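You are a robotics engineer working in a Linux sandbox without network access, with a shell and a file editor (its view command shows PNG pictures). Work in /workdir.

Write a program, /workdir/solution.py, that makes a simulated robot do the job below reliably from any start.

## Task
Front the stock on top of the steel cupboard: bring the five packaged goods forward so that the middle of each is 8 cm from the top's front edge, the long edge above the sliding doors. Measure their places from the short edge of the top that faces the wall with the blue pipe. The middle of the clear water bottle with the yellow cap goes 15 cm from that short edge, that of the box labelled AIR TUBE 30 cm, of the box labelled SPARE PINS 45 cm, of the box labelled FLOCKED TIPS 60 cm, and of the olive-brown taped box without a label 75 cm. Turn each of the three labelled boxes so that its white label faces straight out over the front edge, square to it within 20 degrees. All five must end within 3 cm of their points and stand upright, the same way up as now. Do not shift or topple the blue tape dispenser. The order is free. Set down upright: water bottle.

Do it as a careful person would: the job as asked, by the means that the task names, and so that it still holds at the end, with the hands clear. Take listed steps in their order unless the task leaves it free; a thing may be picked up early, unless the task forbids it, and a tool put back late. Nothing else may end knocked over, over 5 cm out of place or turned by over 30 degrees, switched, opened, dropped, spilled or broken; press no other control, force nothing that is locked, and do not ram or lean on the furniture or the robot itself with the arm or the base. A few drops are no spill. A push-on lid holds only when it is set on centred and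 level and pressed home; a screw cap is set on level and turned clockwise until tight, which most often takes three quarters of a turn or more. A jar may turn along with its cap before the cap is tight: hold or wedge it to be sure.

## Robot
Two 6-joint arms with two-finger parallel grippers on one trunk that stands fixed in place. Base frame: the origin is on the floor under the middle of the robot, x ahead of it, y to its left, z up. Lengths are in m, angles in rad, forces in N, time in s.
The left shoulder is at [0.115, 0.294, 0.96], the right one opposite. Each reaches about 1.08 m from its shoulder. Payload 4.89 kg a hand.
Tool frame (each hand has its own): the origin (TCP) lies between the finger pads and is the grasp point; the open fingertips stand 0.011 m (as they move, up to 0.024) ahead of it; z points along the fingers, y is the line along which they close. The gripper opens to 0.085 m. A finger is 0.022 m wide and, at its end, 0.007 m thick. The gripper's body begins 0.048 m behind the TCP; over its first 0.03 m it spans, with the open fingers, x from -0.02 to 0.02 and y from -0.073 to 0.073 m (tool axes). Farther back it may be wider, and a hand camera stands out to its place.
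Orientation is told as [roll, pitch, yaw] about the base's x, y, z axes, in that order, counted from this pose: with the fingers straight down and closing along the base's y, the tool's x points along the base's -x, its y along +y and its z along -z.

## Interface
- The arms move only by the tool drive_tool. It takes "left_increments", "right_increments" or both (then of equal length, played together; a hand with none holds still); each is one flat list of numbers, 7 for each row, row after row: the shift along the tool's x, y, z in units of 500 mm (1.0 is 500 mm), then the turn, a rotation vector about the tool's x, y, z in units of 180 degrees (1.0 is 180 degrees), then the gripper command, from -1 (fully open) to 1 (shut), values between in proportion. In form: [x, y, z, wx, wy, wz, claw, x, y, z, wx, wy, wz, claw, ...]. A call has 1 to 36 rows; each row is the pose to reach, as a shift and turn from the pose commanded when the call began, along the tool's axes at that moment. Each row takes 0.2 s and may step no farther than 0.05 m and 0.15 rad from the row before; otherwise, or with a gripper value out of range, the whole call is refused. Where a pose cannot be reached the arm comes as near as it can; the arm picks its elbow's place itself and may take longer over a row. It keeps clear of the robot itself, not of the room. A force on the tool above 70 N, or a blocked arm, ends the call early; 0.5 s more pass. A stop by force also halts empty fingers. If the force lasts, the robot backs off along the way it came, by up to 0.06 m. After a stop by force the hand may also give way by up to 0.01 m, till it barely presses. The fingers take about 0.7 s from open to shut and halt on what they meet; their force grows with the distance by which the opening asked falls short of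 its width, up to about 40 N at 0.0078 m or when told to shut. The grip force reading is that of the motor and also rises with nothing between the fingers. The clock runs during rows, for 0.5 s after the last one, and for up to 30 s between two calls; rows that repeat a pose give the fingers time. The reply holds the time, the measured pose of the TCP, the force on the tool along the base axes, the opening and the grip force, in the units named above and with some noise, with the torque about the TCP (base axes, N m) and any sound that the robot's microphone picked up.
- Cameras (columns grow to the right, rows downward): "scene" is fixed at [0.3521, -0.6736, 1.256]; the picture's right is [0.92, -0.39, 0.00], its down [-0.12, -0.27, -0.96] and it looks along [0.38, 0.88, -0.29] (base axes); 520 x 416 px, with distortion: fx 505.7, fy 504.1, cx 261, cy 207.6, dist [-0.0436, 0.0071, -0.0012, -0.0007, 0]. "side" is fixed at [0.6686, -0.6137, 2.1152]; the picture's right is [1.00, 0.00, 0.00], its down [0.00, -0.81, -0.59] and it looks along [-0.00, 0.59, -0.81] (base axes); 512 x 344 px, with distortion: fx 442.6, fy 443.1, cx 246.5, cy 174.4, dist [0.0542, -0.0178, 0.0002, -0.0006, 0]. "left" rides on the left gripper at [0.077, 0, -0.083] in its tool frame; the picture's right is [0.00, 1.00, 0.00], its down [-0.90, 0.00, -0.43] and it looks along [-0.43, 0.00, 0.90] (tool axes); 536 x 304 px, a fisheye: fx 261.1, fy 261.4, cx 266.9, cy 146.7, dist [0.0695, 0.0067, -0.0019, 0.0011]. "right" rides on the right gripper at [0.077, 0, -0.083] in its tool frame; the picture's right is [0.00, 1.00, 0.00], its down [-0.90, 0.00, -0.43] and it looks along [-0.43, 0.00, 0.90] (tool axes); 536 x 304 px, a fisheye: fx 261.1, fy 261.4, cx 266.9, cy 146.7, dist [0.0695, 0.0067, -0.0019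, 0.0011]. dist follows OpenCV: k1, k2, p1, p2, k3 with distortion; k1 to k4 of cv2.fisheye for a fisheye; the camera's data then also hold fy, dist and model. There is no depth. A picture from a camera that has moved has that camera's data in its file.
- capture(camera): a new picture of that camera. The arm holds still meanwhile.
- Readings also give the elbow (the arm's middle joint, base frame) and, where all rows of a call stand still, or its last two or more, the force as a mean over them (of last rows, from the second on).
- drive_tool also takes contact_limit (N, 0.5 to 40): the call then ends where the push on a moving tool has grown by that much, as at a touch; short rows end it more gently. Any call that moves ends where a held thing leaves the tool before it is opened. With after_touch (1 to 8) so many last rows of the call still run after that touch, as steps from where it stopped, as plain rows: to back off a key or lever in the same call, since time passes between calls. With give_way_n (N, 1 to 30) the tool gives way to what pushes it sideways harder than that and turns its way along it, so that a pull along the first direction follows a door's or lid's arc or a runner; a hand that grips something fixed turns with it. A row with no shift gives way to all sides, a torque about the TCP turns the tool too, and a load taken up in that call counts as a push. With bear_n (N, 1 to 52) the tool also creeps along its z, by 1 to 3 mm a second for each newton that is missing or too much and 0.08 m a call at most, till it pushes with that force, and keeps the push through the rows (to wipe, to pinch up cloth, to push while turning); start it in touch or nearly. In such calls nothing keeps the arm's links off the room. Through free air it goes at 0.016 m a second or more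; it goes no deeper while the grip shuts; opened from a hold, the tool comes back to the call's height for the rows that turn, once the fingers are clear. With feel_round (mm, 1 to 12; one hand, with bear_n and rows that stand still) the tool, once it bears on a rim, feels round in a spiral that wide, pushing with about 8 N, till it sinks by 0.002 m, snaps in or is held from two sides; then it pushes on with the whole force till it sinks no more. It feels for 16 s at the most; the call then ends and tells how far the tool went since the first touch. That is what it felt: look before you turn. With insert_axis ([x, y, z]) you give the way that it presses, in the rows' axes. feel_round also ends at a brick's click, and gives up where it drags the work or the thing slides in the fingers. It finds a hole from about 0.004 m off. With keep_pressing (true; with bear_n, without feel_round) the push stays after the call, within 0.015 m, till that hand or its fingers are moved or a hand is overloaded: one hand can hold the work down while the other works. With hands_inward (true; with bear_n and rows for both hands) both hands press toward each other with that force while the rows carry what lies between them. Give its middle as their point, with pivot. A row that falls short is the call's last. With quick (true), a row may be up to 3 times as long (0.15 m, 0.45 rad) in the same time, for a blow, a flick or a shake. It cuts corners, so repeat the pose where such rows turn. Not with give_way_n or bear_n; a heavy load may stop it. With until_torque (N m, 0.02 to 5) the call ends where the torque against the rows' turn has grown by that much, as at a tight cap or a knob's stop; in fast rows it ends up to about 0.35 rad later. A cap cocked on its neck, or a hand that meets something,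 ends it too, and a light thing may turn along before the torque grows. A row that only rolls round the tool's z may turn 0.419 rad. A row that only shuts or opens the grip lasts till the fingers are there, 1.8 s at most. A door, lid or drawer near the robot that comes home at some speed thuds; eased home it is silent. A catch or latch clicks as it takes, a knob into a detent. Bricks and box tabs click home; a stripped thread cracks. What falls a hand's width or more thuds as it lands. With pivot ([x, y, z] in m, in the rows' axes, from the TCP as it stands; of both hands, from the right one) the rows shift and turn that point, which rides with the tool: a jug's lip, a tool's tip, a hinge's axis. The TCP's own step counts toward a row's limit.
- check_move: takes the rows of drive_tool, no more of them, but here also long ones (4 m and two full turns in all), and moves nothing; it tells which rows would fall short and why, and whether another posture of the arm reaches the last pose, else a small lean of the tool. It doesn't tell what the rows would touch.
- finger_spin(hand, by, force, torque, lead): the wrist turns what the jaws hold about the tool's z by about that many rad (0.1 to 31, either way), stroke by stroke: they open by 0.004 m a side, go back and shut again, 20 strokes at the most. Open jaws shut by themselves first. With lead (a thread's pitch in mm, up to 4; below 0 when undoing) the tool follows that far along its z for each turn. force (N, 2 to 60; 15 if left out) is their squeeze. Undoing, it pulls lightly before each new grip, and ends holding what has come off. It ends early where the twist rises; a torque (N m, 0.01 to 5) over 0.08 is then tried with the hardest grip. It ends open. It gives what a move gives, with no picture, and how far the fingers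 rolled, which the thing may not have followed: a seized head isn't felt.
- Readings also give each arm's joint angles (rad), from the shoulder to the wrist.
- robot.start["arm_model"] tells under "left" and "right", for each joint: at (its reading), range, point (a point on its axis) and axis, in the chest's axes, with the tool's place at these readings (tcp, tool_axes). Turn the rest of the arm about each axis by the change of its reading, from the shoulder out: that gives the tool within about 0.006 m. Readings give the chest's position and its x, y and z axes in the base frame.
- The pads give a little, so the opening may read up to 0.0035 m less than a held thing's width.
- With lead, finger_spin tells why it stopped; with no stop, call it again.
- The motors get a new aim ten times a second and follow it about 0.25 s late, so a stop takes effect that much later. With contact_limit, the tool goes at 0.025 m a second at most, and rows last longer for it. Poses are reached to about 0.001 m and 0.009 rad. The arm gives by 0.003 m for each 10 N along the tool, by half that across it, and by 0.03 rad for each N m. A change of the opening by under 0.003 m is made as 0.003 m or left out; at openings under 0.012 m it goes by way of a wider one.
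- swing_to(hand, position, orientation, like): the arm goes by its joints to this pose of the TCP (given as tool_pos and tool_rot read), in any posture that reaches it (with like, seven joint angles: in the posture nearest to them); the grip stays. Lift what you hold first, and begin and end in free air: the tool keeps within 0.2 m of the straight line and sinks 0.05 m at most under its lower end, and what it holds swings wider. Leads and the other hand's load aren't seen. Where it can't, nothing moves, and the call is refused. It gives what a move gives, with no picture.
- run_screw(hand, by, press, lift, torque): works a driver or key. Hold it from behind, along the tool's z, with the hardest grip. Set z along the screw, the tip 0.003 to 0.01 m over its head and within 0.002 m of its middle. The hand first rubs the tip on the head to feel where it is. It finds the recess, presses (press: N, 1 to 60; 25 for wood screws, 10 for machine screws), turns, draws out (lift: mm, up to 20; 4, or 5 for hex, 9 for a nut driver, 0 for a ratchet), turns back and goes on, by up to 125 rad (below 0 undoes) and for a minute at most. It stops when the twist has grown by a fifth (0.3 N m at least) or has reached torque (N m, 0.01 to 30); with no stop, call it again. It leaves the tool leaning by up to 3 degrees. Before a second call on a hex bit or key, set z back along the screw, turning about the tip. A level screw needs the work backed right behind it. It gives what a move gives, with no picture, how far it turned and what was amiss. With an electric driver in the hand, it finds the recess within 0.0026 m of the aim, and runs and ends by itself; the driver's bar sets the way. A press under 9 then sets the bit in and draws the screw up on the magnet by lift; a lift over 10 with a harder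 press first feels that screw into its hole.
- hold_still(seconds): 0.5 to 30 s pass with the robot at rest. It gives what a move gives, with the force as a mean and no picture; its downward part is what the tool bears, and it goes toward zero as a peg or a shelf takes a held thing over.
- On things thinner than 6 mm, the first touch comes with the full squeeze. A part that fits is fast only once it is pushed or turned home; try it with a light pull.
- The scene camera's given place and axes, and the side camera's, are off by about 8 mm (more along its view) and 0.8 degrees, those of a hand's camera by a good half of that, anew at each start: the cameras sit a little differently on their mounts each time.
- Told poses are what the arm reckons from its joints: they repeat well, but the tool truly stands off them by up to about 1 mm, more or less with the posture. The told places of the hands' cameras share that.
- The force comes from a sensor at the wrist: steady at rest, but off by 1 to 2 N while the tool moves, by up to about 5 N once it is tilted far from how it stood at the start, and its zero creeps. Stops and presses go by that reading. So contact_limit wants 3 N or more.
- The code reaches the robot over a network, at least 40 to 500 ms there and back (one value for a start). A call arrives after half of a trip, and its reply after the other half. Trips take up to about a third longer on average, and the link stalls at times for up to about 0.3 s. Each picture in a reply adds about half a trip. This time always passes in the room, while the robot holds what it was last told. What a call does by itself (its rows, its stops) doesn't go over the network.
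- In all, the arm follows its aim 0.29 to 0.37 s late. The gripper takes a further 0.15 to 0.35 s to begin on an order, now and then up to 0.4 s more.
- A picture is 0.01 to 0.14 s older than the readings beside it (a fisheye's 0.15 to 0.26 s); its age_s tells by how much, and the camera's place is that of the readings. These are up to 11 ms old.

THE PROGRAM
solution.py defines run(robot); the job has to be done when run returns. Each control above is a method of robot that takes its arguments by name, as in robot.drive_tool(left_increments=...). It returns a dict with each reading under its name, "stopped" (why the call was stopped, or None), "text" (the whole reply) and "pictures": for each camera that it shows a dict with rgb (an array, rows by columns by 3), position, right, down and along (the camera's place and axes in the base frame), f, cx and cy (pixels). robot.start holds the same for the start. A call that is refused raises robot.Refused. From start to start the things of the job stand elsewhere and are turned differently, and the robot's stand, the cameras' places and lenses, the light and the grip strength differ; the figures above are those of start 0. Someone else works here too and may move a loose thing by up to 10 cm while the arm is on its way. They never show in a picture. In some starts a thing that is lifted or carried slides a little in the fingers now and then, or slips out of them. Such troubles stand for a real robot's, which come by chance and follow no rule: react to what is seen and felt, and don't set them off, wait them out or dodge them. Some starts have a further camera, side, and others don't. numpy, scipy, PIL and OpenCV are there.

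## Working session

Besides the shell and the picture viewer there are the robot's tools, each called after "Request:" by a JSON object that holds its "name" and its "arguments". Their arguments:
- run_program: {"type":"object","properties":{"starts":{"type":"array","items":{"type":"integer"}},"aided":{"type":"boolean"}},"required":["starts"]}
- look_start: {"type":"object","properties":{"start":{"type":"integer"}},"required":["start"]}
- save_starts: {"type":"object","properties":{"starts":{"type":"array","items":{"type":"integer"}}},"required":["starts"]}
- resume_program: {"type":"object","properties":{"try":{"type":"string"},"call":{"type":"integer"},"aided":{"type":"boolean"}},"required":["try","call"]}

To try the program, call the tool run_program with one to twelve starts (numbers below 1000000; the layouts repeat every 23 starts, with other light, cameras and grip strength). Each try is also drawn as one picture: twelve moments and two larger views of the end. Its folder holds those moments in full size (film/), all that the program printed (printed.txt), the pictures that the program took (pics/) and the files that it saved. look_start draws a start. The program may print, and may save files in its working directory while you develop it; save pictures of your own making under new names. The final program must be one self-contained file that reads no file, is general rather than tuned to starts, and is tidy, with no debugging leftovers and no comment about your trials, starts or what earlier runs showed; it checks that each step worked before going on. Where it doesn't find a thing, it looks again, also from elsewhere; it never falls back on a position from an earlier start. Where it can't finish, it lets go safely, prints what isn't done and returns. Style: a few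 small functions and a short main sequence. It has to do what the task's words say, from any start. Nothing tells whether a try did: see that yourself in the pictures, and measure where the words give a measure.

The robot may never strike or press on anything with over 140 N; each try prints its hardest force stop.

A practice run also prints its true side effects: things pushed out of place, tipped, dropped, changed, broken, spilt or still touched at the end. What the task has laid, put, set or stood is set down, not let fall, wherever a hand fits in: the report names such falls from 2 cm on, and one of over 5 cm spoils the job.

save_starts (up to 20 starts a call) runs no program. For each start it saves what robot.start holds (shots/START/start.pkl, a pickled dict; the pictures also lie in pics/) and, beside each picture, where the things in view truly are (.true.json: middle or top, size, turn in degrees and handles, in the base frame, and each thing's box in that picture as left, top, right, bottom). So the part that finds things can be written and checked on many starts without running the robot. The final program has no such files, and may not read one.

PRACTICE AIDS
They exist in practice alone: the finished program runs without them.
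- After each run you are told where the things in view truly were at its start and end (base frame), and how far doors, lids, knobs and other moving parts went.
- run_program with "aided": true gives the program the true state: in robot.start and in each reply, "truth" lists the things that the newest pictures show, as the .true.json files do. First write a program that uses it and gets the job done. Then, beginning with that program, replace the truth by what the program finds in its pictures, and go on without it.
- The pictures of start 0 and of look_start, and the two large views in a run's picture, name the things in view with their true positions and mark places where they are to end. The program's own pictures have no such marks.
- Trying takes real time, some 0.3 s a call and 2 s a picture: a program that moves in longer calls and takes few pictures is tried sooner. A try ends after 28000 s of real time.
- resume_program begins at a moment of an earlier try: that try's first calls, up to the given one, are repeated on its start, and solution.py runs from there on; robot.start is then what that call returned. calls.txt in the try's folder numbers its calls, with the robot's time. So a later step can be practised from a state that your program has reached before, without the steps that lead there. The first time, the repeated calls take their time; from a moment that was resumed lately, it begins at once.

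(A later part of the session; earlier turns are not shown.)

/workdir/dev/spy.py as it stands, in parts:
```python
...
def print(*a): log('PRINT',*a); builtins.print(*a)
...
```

Request:
{"name": "run_program", "arguments": {"starts": [124,125,126,127,128,129,130,131,132,133,134]}}

```text
start 124: the program ran to its end; ended at 285 s after 146 calls; force stops 0; side effects: none; picture: runs/015_start124/film.png
truly, at the start (base frame, m): water bottle middle [0.787, 0.512, 1.006], turned 132.0 degrees; stock cupboard top top [0.766, 0.15, 0.9], turned -90.0 degrees; box of air tube middle [0.899, 0.329, 0.93], turned -125.0 degrees; box of spare pins middle [0.939, 0.114, 0.93], turned -55.0 degrees; box of flocked tips middle [0.61, -0.101, 0.93], turned -120.0 degrees; small taped box middle [0.949, -0.075, 0.925], turned 0.0 degrees; tape dispenser middle [0.852, -0.257, 0.936], turned 3.0 degrees
truly, at the end (base frame, m): water bottle middle [0.62, 0.452, 1.006], turned 132.0 degrees; stock cupboard top top [0.766, 0.15, 0.9], turned -90.0 degrees; box of air tube middle [0.623, 0.3, 0.93], turned -90.0 degrees; box of spare pins middle [0.622, 0.151, 0.93], turned -90.0 degrees; box of flocked tips middle [0.623, -0.001, 0.93], turned -90.0 degrees; small taped box middle [0.621, -0.153, 0.925], turned 0.0 degrees; tape dispenser middle [0.852, -0.257, 0.936], turned 3.0 degrees; lid middle [0.62, 0.452, 1.11], turned 132.0 degrees
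truly, parts that move: right stock cupboard sliding door slides from 0 (shut) to 290 (open) mm: 0 at the start, 0 to 0 on the way, 0 at the end; left stock cupboard sliding door slides from 0 (shut) to 290 (open) mm: 0 at the start, 0 to 0 on the way, 0 at the end
Looking again: the AIR TUBE has moved.
Done: all five goods are fronted.

start 125: the program ran to its end; ended at 256 s after 127 calls; force stops 0; side effects: none; picture: runs/015_start125/film.png
truly, at the start (base frame, m): water bottle middle [0.899, 0.523, 1.006], turned 66.0 degrees; stock cupboard top top [0.816, 0.2, 0.9], turned -90.0 degrees; box of air tube middle [0.75, 0.357, 0.93], turned -125.0 degrees; box of spare pins middle [0.794, 0.173, 0.93], turned -55.0 degrees; box of flocked tips middle [0.886, -0.041, 0.93], turned -120.0 degrees; small taped box middle [0.922, 0.191, 0.925], turned 0.0 degrees; tape dispenser middle [0.868, -0.193, 0.936], turned -47.0 degrees; lid middle [0.899, 0.523, 1.11], turned 66.0 degrees
truly, at the end (base frame, m): water bottle middle [0.669, 0.502, 1.006], turned 66.0 degrees; stock cupboard top top [0.816, 0.2, 0.9], turned -90.0 degrees; box of air tube middle [0.671, 0.35, 0.93], turned -90.0 degrees; box of spare pins middle [0.67, 0.2, 0.93], turned -90.0 degrees; box of flocked tips middle [0.671, 0.051, 0.93], turned -90.0 degrees; small taped box middle [0.67, -0.095, 0.925], turned -1.0 degrees; tape dispenser middle [0.868, -0.193, 0.936], turned -47.0 degrees; lid middle [0.669, 0.502, 1.11], turned 66.0 degrees
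truly, parts that move: left stock cupboard sliding door slides from 0 (shut) to 290 (open) mm: 0 at the start, 0 to 0 on the way, 0 at the end; right stock cupboard sliding door slides from 0 (shut) to 290 (open) mm: 0 at the start, 0 to 0 on the way, 0 at the end
Done: all five goods are fronted.

start 126: the program ran to its end; ended at 288 s after 132 calls; force stops 0; side effects: none; picture: runs/015_start126/film.png
truly, at the start (base frame, m): water bottle middle [0.681, 0.4, 1.006], turned 124.0 degrees; stock cupboard top top [0.766, 0.2, 0.9], turned -90.0 degrees; box of air tube middle [0.899, 0.548, 0.93], turned -125.0 degrees; box of spare pins middle [0.806, 0.278, 0.93], turned -55.0 degrees; box of flocked tips middle [0.797, 0.121, 0.93], turned -120.0 degrees; small taped box middle [0.93, -0.005, 0.925], turned 0.0 degrees; tape dispenser middle [0.881, -0.206, 0.936], turned -6.0 degrees; lid middle [0.681, 0.4, 1.11], turned 124.0 degrees
truly, at the end (base frame, m): water bottle middle [0.618, 0.498, 1.006], turned 125.0 degrees; stock cupboard top top [0.766, 0.2, 0.9], turned -90.0 degrees; box of air tube middle [0.621, 0.348, 0.93], turned -90.0 degrees; box of spare pins middle [0.623, 0.199, 0.93], turned -89.0 degrees; box of flocked tips middle [0.624, 0.049, 0.93], turned -90.0 degrees; small taped box middle [0.625, -0.1, 0.925], turned 0.0 degrees; tape dispenser middle [0.881, -0.206, 0.936], turned -6.0 degrees; lid middle [0.618, 0.498, 1.11], turned 125.0 degrees
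truly, parts that move: right stock cupboard sliding door slides from 0 (shut) to 290 (open) mm: 0 at the start, 0 to 0 on the way, 0 at the end
Done: all five goods are fronted.

start 127: the program ran to its end; ended at 317 s after 148 calls; force stops 0; side effects: none; picture: runs/015_start127/film.png
truly, at the start (base frame, m): water bottle middle [0.937, 0.569, 1.006], turned -42.0 degrees; stock cupboard top top [0.766, 0.25, 0.9], turned -90.0 degrees; box of air tube middle [0.763, 0.599, 0.93], turned -125.0 degrees; box of spare pins middle [0.921, 0.219, 0.93], turned -55.0 degrees; box of flocked tips middle [0.771, 0.217, 0.93], turned -120.0 degrees; small taped box middle [0.925, 0.361, 0.925], turned 0.0 degrees; tape dispenser middle [0.886, -0.102, 0.936], turned 180.0 degrees
truly, at the end (base frame, m): water bottle middle [0.614, 0.547, 1.006], turned -41.0 degrees; stock cupboard top top [0.766, 0.25, 0.9], turned -90.0 degrees; box of air tube middle [0.62, 0.414, 0.93], turned -91.0 degrees; box of spare pins middle [0.621, 0.251, 0.93], turned -89.0 degrees; box of flocked tips middle [0.623, 0.101, 0.93], turned -90.0 degrees; small taped box middle [0.624, -0.048, 0.925], turned 0.0 degrees; tape dispenser middle [0.886, -0.102, 0.936], turned 180.0 degrees; lid middle [0.614, 0.547, 1.11], turned -41.0 degrees
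truly, parts that move: right stock cupboard sliding door slides from 0 (shut) to 290 (open) mm: 0 at the start, 0 to 0 on the way, 0 at the end; left stock cupboard sliding door slides from 0 (shut) to 290 (open) mm: 0 at the start, 0 to 0 on the way, 0 at the end
Looking again: the AIR TUBE has moved.
Done: all five goods are fronted.

start 128: the program ran to its end; ended at 257 s after 142 calls; force stops 0; side effects: none; picture: runs/015_start128/film.png
truly, at the start (base frame, m): water bottle middle [0.639, 0.386, 1.006], turned -75.0 degrees; stock cupboard top top [0.766, 0.2, 0.9], turned -90.0 degrees; box of air tube middle [0.827, 0.4, 0.93], turned -125.0 degrees; box of spare pins middle [0.818, 0.256, 0.93], turned -55.0 degrees; box of flocked tips middle [0.761, 0.008, 0.93], turned -120.0 degrees; small taped box middle [0.948, 0.201, 0.925], turned 0.0 degrees; tape dispenser middle [0.881, -0.015, 0.936], turned 103.0 degrees; lid middle [0.639, 0.386, 1.11], turned -75.0 degrees
truly, at the end (base frame, m): water bottle middle [0.618, 0.5, 1.006], turned -75.0 degrees; stock cupboard top top [0.766, 0.2, 0.9], turned -90.0 degrees; box of air tube middle [0.619, 0.348, 0.93], turned -90.0 degrees; box of spare pins middle [0.621, 0.198, 0.93], turned -90.0 degrees; box of flocked tips middle [0.622, 0.047, 0.93], turned -89.0 degrees; small taped box middle [0.623, -0.102, 0.925], turned 0.0 degrees; tape dispenser middle [0.881, -0.015, 0.936], turned 103.0 degrees; lid middle [0.618, 0.5, 1.11], turned -75.0 degrees
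truly, parts that move: right stock cupboard sliding door slides from 0 (shut) to 290 (open) mm: 0 at the start, 0 to 0 on the way, 0 at the end; left stock cupboard sliding door slides from 0 (shut) to 290 (open) mm: 0 at the start, 0 to 0 on the way, 0 at the end
Looking again: the SPARE PINS has moved.
Done: all five goods are fronted.

start 129: the program ran to its end; ended at 354 s after 157 calls; force stops 0; side effects: none; picture: runs/015_start129/film.png
truly, at the start (base frame, m): water bottle middle [0.949, 0.329, 1.006], turned -84.0 degrees; stock cupboard top top [0.766, 0.15, 0.9], turned -90.0 degrees; box of air tube middle [0.831, 0.299, 0.93], turned -125.0 degrees; box of spare pins middle [0.703, 0.161, 0.93], turned -55.0 degrees; box of flocked tips middle [0.655, -0.159, 0.93], turned -120.0 degrees; small taped box middle [0.942, 0.028, 0.925], turned 0.0 degrees; tape dispenser middle [0.877, -0.214, 0.936], turned 8.0 degrees
truly, at the end (base frame, m): water bottle middle [0.612, 0.45, 1.006], turned -83.0 degrees; stock cupboard top top [0.766, 0.15, 0.9], turned -90.0 degrees; box of air tube middle [0.621, 0.302, 0.93], turned -90.0 degrees; box of spare pins middle [0.62, 0.153, 0.93], turned -90.0 degrees; box of flocked tips middle [0.62, 0.0, 0.93], turned -90.0 degrees; small taped box middle [0.62, -0.151, 0.925], turned 0.0 degrees; tape dispenser middle [0.877, -0.214, 0.936], turned 8.0 degrees; lid middle [0.612, 0.45, 1.11], turned -83.0 degrees
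truly, parts that move: left stock cupboard sliding door slides from 0 (shut) to 290 (open) mm: 0 at the start, 0 to 0 on the way, 0 at the end; right stock cupboard sliding door slides from 0 (shut) to 290 (open) mm: 0 at the start, 0 to 0 on the way, 0 at the end
Looking again: the FLOCKED TIPS has moved.
Done: all five goods are fronted.

start 130: the program ran to its end; ended at 235 s after 115 calls; force stops 0; side effects: none; picture: runs/015_start130/film.png
truly, at the start (base frame, m): water bottle middle [0.716, 0.447, 1.006], turned -135.0 degrees; stock cupboard top top [0.766, 0.25, 0.9], turned -90.0 degrees; box of air tube middle [0.881, 0.633, 0.93], turned -125.0 degrees; box of spare pins middle [0.926, 0.262, 0.93], turned -55.0 degrees; box of flocked tips middle [0.778, 0.125, 0.93], turned -120.0 degrees; small taped box middle [0.815, -0.015, 0.925], turned 0.0 degrees; tape dispenser middle [0.768, -0.152, 0.936], turned 27.0 degrees; lid middle [0.716, 0.447, 1.11], turned -135.0 degrees
truly, at the end (base frame, m): water bottle middle [0.617, 0.548, 1.006], turned -134.0 degrees; stock cupboard top top [0.766, 0.25, 0.9], turned -90.0 degrees; box of air tube middle [0.619, 0.404, 0.93], turned -91.0 degrees; box of spare pins middle [0.62, 0.239, 0.93], turned -89.0 degrees; box of flocked tips middle [0.622, 0.101, 0.93], turned -90.0 degrees; small taped box middle [0.623, -0.05, 0.925], turned 0.0 degrees; tape dispenser middle [0.768, -0.152, 0.936], turned 27.0 degrees; lid middle [0.617, 0.548, 1.11], turned -134.0 degrees
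truly, parts that move: right stock cupboard sliding door slides from 0 (shut) to 290 (open) mm: 0 at the start, 0 to 0 on the way, 0 at the end; left stock cupboard sliding door slides from 0 (shut) to 290 (open) mm: 0 at the start, 0 to 0 on the way, 0 at the end
Done: all five goods are fronted.

start 131: the program ran to its end; ended at 258 s after 124 calls; force stops 0; side effects: none; picture: runs/015_start131/film.png
truly, at the start (base frame, m): water bottle middle [0.952, 0.554, 1.006], turned -150.0 degrees; stock cupboard top top [0.766, 0.25, 0.9], turned -90.0 degrees; box of air tube middle [0.935, 0.412, 0.93], turned -125.0 degrees; box of spare pins middle [0.799, 0.286, 0.93], turned -55.0 degrees; box of flocked tips middle [0.776, 0.006, 0.93], turned -120.0 degrees; small taped box middle [0.904, 0.111, 0.925], turned 0.0 degrees; tape dispenser middle [0.865, -0.107, 0.936], turned -1.0 degrees
truly, at the end (base frame, m): water bottle middle [0.619, 0.549, 1.006], turned -149.0 degrees; stock cupboard top top [0.766, 0.25, 0.9], turned -90.0 degrees; box of air tube middle [0.623, 0.4, 0.93], turned -90.0 degrees; box of spare pins middle [0.624, 0.251, 0.93], turned -90.0 degrees; box of flocked tips middle [0.623, 0.1, 0.93], turned -90.0 degrees; small taped box middle [0.623, -0.051, 0.925], turned 0.0 degrees; tape dispenser middle [0.865, -0.107, 0.936], turned -1.0 degrees; lid middle [0.619, 0.549, 1.11], turned -149.0 degrees
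truly, parts that move: right stock cupboard sliding door slides from 0 (shut) to 290 (open) mm: 0 at the start, 0 to 0 on the way, 0 at the end; left stock cupboard sliding door slides from 0 (shut) to 290 (open) mm: 0 at the start, 0 to 0 on the way, 0 at the end
Done: all five goods are fronted.

start 132: the program ran to its end; ended at 237 s after 113 calls; force stops 0; side effects: none; picture: runs/015_start132/film.png
truly, at the start (base frame, m): water bottle middle [0.661, 0.379, 1.006], turned -74.0 degrees; stock cupboard top top [0.766, 0.15, 0.9], turned -90.0 degrees; box of air tube middle [0.935, 0.398, 0.93], turned -125.0 degrees; box of spare pins middle [0.936, 0.183, 0.93], turned -55.0 degrees; box of flocked tips middle [0.638, -0.107, 0.93], turned -120.0 degrees; small taped box middle [0.785, 0.05, 0.925], turned 0.0 degrees; tape dispenser middle [0.921, -0.136, 0.936], turned 89.0 degrees; lid middle [0.661, 0.379, 1.11], turned -74.0 degrees
truly, at the end (base frame, m): water bottle middle [0.62, 0.448, 1.006], turned -75.0 degrees; stock cupboard top top [0.766, 0.15, 0.9], turned -90.0 degrees; box of air tube middle [0.622, 0.3, 0.93], turned -90.0 degrees; box of spare pins middle [0.621, 0.149, 0.93], turned -90.0 degrees; box of flocked tips middle [0.621, 0.0, 0.93], turned -90.0 degrees; small taped box middle [0.621, -0.149, 0.925], turned 0.0 degrees; tape dispenser middle [0.921, -0.136, 0.936], turned 89.0 degrees; lid middle [0.62, 0.448, 1.11], turned -75.0 degrees
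truly, parts that move: right stock cupboard sliding door slides from 0 (shut) to 290 (open) mm: 0 at the start, 0 to 0 on the way, 0 at the end; left stock cupboard sliding door slides from 0 (shut) to 290 (open) mm: 0 at the start, 0 to 0 on the way, 0 at the end
Done: all five goods are fronted.

start 133: the program ran to its end; ended at 328 s after 139 calls; force stops 0; side effects: none; picture: runs/015_start133/film.png
truly, at the start (base frame, m): water bottle middle [0.928, 0.566, 1.006], turned -62.0 degrees; stock cupboard top top [0.766, 0.15, 0.9], turned -90.0 degrees; box of air tube middle [0.828, 0.402, 0.93], turned -125.0 degrees; box of spare pins middle [0.722, 0.155, 0.93], turned -55.0 degrees; box of flocked tips middle [0.76, -0.038, 0.93], turned -120.0 degrees; small taped box middle [0.951, -0.028, 0.925], turned 0.0 degrees; tape dispenser middle [0.808, -0.203, 0.936], turned 64.0 degrees
truly, at the end (base frame, m): water bottle middle [0.618, 0.448, 1.006], turned -62.0 degrees; stock cupboard top top [0.766, 0.15, 0.9], turned -90.0 degrees; box of air tube middle [0.622, 0.3, 0.93], turned -90.0 degrees; box of spare pins middle [0.622, 0.151, 0.93], turned -90.0 degrees; box of flocked tips middle [0.622, -0.001, 0.93], turned -90.0 degrees; small taped box middle [0.623, -0.15, 0.925], turned 0.0 degrees; tape dispenser middle [0.808, -0.203, 0.936], turned 64.0 degrees; lid middle [0.618, 0.448, 1.11], turned -62.0 degrees
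truly, parts that move: right stock cupboard sliding door slides from 0 (shut) to 290 (open) mm: 0 at the start, 0 to 0 on the way, 0 at the end
Done: all five goods are fronted.

start 134: the program ran to its end; ended at 298 s after 130 calls; force stops 0; side effects: none; picture: runs/015_start134/film.png
truly, at the start (base frame, m): water bottle middle [0.8, 0.671, 1.006], turned -86.0 degrees; box of air tube middle [0.904, 0.417, 0.93], turned -125.0 degrees; box of spare pins middle [0.764, 0.275, 0.93], turned -55.0 degrees; box of flocked tips middle [0.773, -0.055, 0.93], turned -120.0 degrees; small taped box middle [0.926, 0.116, 0.925], turned 0.0 degrees; tape dispenser middle [0.919, -0.118, 0.936], turned 60.0 degrees
truly, at the end (base frame, m): water bottle middle [0.616, 0.554, 1.006], turned -86.0 degrees; stock cupboard top top [0.766, 0.25, 0.9], turned -90.0 degrees; box of air tube middle [0.618, 0.403, 0.93], turned -90.0 degrees; box of spare pins middle [0.619, 0.251, 0.93], turned -90.0 degrees; box of flocked tips middle [0.621, 0.1, 0.93], turned -90.0 degrees; small taped box middle [0.623, -0.049, 0.925], turned 0.0 degrees; tape dispenser middle [0.919, -0.118, 0.936], turned 60.0 degrees; lid middle [0.616, 0.554, 1.11], turned -86.0 degrees
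truly, parts that move: right stock cupboard sliding door slides from 0 (shut) to 290 (open) mm: 0 at the start, 0 to 0 on the way, 0 at the end; left stock cupboard sliding door slides from 0 (shut) to 290 (open) mm: 0 at the start, 0 to 0 on the way, 0 at the end
Done: all five goods are fronted.
```

```bash
cd /workdir; cat > /tmp/chk.py <<'E'
import numpy as np
# start: top xy, bottle, air(+yaw), spare(+yaw), flocked(+yaw), taped  (copied from the run reports)
R={
112:((.766,.25),(.619,.551),(.619,.399,-90),(.622,.249,-90),(.623,.101,-90),(.625,-.049)),
113:((.816,.2),(.67,.5),(.669,.352,-90),(.67,.197,-89),(.671,.05,-90),(.674,-.099)),
114:((.766,.25),(.62,.552),(.62,.401,-89),(.622,.251,-89),(.624,.101,-90),(.624,-.049)),
115:((.766,.25),(.617,.554),(.619,.402,-90),(.62,.25,-90),(.622,.103,-89),(.622,-.05)),
116:((.816,.15),(.669,.45),(.671,.3,-90),(.67,.15,-90),(.671,-.002,-90),(.669,-.148)),
117:((.766,.2),(.622,.502),(.622,.353,-90),(.621,.202,-90),(.622,.052,-90),(.621,-.097)),
118:((.766,.2),(.619,.498),(.622,.35,-90),(.622,.201,-90),(.622,.049,-91),(.622,-.09)),
119:((.816,.15),(.669,.451),(.672,.299,-90),(.673,.15,-90),(.673,0,-90),(.673,-.151)),
120:((.766,.2),(.617,.499),(.618,.351,-90),(.62,.199,-89),(.622,.052,-90),(.623,-.099)),
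121:((.766,.25),(.619,.551),(.622,.401,-90),(.622,.25,-90),(.623,.102,-90),(.622,-.05)),
122:((.816,.25),(.672,.55),(.671,.401,-90),(.671,.248,-90),(.671,.099,-90),(.67,-.05)),
123:((.816,.2),(.67,.5),(.67,.351,-90),(.67,.199,-90),(.671,.051,-90),(.67,-.101)),
124:((.766,.15),(.62,.452),(.623,.3,-90),(.622,.151,-90),(.623,-.001,-90),(.621,-.153)),
125:((.816,.2),(.669,.502),(.671,.35,-90),(.67,.2,-90),(.671,.051,-90),(.67,-.095)),
126:((.766,.2),(.618,.498),(.621,.348,-90),(.623,.199,-89),(.624,.049,-90),(.625,-.1)),
127:((.766,.25),(.614,.547),(.62,.414,-91),(.621,.251,-89),(.623,.101,-90),(.624,-.048)),
128:((.766,.2),(.618,.5),(.619,.348,-90),(.621,.198,-90),(.622,.047,-89),(.623,-.102)),
129:((.766,.15),(.612,.45),(.621,.302,-90),(.62,.153,-90),(.62,0,-90),(.62,-.151)),
130:((.766,.25),(.617,.548),(.619,.404,-91),(.62,.239,-89),(.622,.101,-90),(.623,-.05)),
131:((.766,.25),(.619,.549),(.623,.4,-90),(.624,.251,-90),(.623,.1,-90),(.623,-.051)),
132:((.766,.15),(.62,.448),(.622,.3,-90),(.621,.149,-90),(.621,0,-90),(.621,-.149)),
133:((.766,.15),(.618,.448),(.622,.3,-90),(.622,.151,-90),(.622,-.001,-90),(.623,-.15)),
134:((.766,.25),(.616,.554),(.618,.403,-90),(.619,.251,-90),(.621,.1,-90),(.623,-.049)),
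}
for s,(top,*g) in R.items():
    e=[1000*np.hypot(p[0]-(top[0]-.145),p[1]-(top[1]+.45-pl)) for p,pl in zip(g,(.15,.3,.45,.6,.75))]
    print(s,np.round(e),max(abs(p[2]+90) for p in g[1:4]))
E
python3 /tmp/chk.py; cat dev/slips.py; sed -n 1,60p runs/015_start127/calls.txt | cut -c1-220; for d in runs/014_* runs/015_*; do cmp -s $d/solution.py solution.py || echo differs $d; done; cat runs/014_*/printed.txt runs/015_*/printed.txt | sort | uniq -c
```

```text
112 [2. 2. 1. 2. 4.] 0
113 [1. 3. 3. 0. 3.] 1
114 [2. 1. 1. 3. 3.] 1
115 [6. 3. 1. 3. 1.] 1
116 [2. 0. 1. 2. 3.] 0
117 [2. 3. 2. 2. 3.] 0
118 [ 3.  1.  1.  1. 10.] 1
119 [2. 1. 2. 2. 2.] 0
120 [4. 3. 1. 2. 2.] 1
121 [2. 1. 1. 3. 1.] 0
122 [1. 1. 2. 1. 1.] 0
123 [1. 1. 1. 1. 1.] 0
124 [2. 2. 1. 2. 3.] 0
125 [3. 0. 1. 1. 5.] 0
126 [4. 2. 2. 3. 4.] 1
127 [ 8. 14.  1.  2.  4.] 1
128 [3. 3. 2. 3. 3.] 1
129 [9. 2. 3. 1. 1.] 0
130 [ 4.  4. 11.  1.  2.] 1
131 [2. 2. 3. 2. 2.] 0
132 [2. 1. 1. 0. 1.] 0
133 [4. 1. 1. 1. 2.] 0
134 [6. 4. 2. 0. 2.] 0
import re,glob,sys
for f in sorted(glob.glob('runs/%s/log.txt'%sys.argv[1])):
    L=open(f).read().split('\n'); out=[]; cur=None
    for i,l in enumerate(L):
        if l.startswith('MOVE'):
            m=re.match(r'MOVE #\d+ (\w+) (.*?) (0\.085|0\.0) ',l); cur=[m.group(2)[:5],m.group(3),[],0,'']; out.append(cur)
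        m=re.match(r'\s+#\d+ ([\d.]+) \w (\d+) claw (0\.0[2-7]\d+) \[.*?, .*?, (.*?)\] w (\S+) (\S+)',l)
        if m and cur:
            cur[3]=float(m.group(6))
            t=re.search(r'-> \[.*?, .*?, (.*?)\].*tilt (\d+)',L[i+1])
            if t and int(m.group(2))>1: cur[2].append((round(1000*(float(m.group(4))-float(t.group(1)))),int(t.group(2))))
    print(f[5:-8],' | '.join('%s %.0fN %s'%(c[0],c[3],','.join('%d'%(a-c[2][0][0])+('t%d'%t if t>2 else '') for a,t in c[2][1:])) for c in out if c[1]=='0.085' and c[2]))
1 2.6 s drive_tool
2 7.1 s drive_tool
3 11.5 s drive_tool
4 11.7 s capture
5 14.2 s drive_tool
6 14.4 s capture
7 17.5 s drive_tool
8 17.8 s capture
9 21.5 s drive_tool
10 21.7 s capture
11 25.2 s drive_tool
12 25.4 s capture
13 29.5 s drive_tool
14 32.3 s drive_tool
15 32.6 s capture
16 35.0 s drive_tool
17 35.3 s capture
18 38.8 s drive_tool
19 39.0 s capture
20 43.2 s drive_tool
21 43.5 s capture
22 47.1 s drive_tool
23 47.3 s capture
24 51.0 s drive_tool
25 51.2 s capture
26 57.6 s drive_tool
27 57.8 s capture
28 59.8 s drive_tool
29 60.0 s capture
30 61.5 s drive_tool
31 66.8 s drive_tool
32 67.0 s capture
33 69.5 s drive_tool
34 71.2 s drive_tool
35 74.3 s drive_tool
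36 77.2 s drive_tool
37 78.7 s drive_tool
38 80.5 s drive_tool
39 84.5 s drive_tool
40 84.7 s capture
41 87.1 s drive_tool
42 87.4 s capture
43 91.4 s drive_tool
44 91.7 s capture
45 96.5 s drive_tool
46 96.8 s capture
47 103.2 s drive_tool
48 103.4 s capture
49 105.3 s drive_tool
50 105.6 s capture
51 107.5 s drive_tool
52 111.2 s drive_tool
53 111.4 s capture
54 113.9 s drive_tool
55 114.1 s capture
56 118.0 s drive_tool
57 118.2 s capture
58 122.9 s drive_tool
59 123.1 s capture
60 129.3 s drive_tool
     23 Done: all five goods are fronted.
      2 Looking again: the AIR TUBE has moved.
      1 Looking again: the FLOCKED TIPS has moved.
      3 Looking again: the SPARE PINS has moved.
      1 Looking again: the taped box has moved.
```

View /workdir/runs/015_start127/film.png

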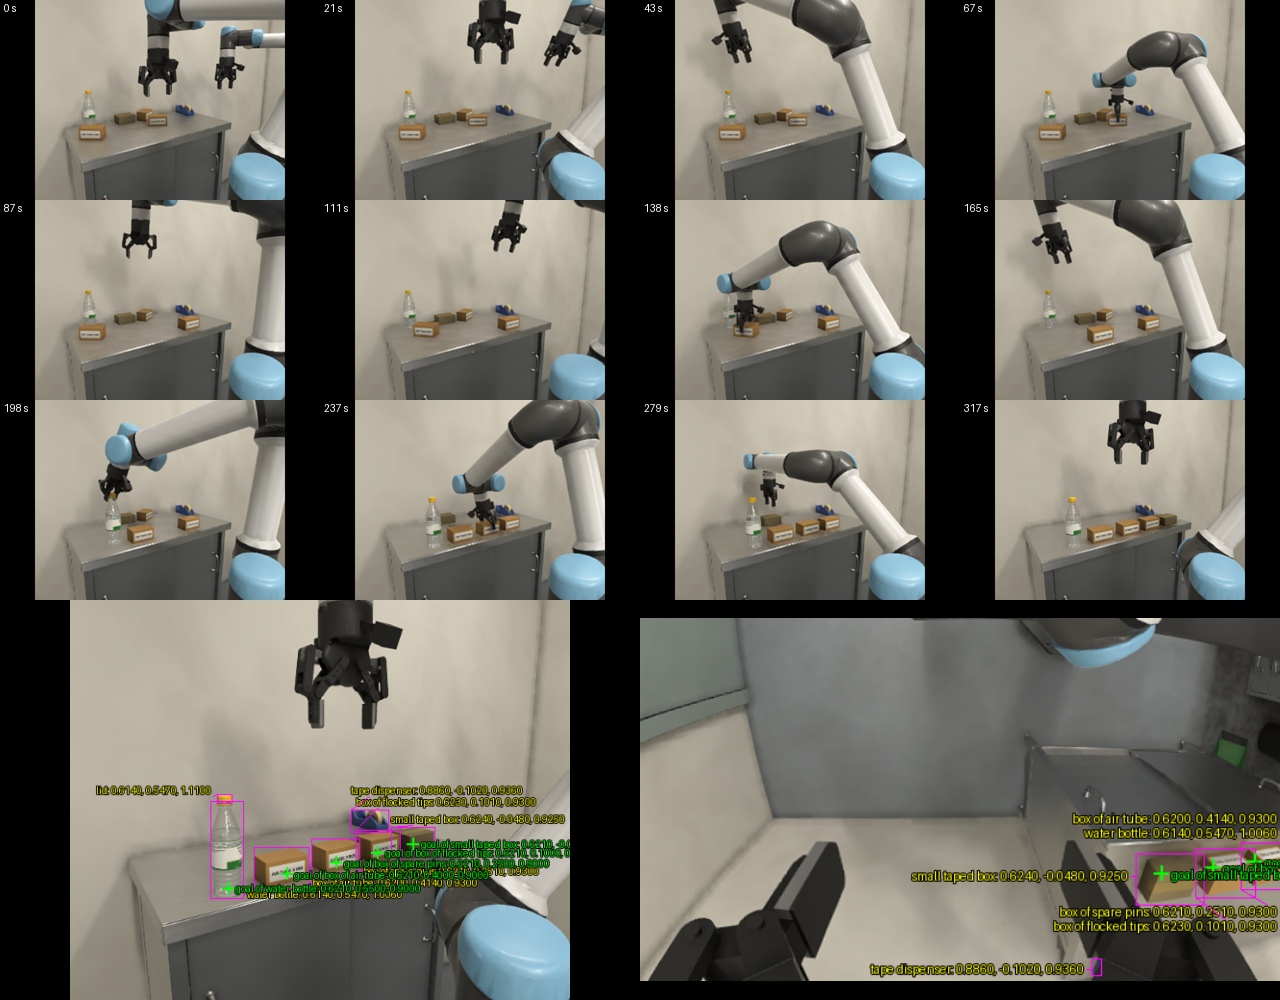

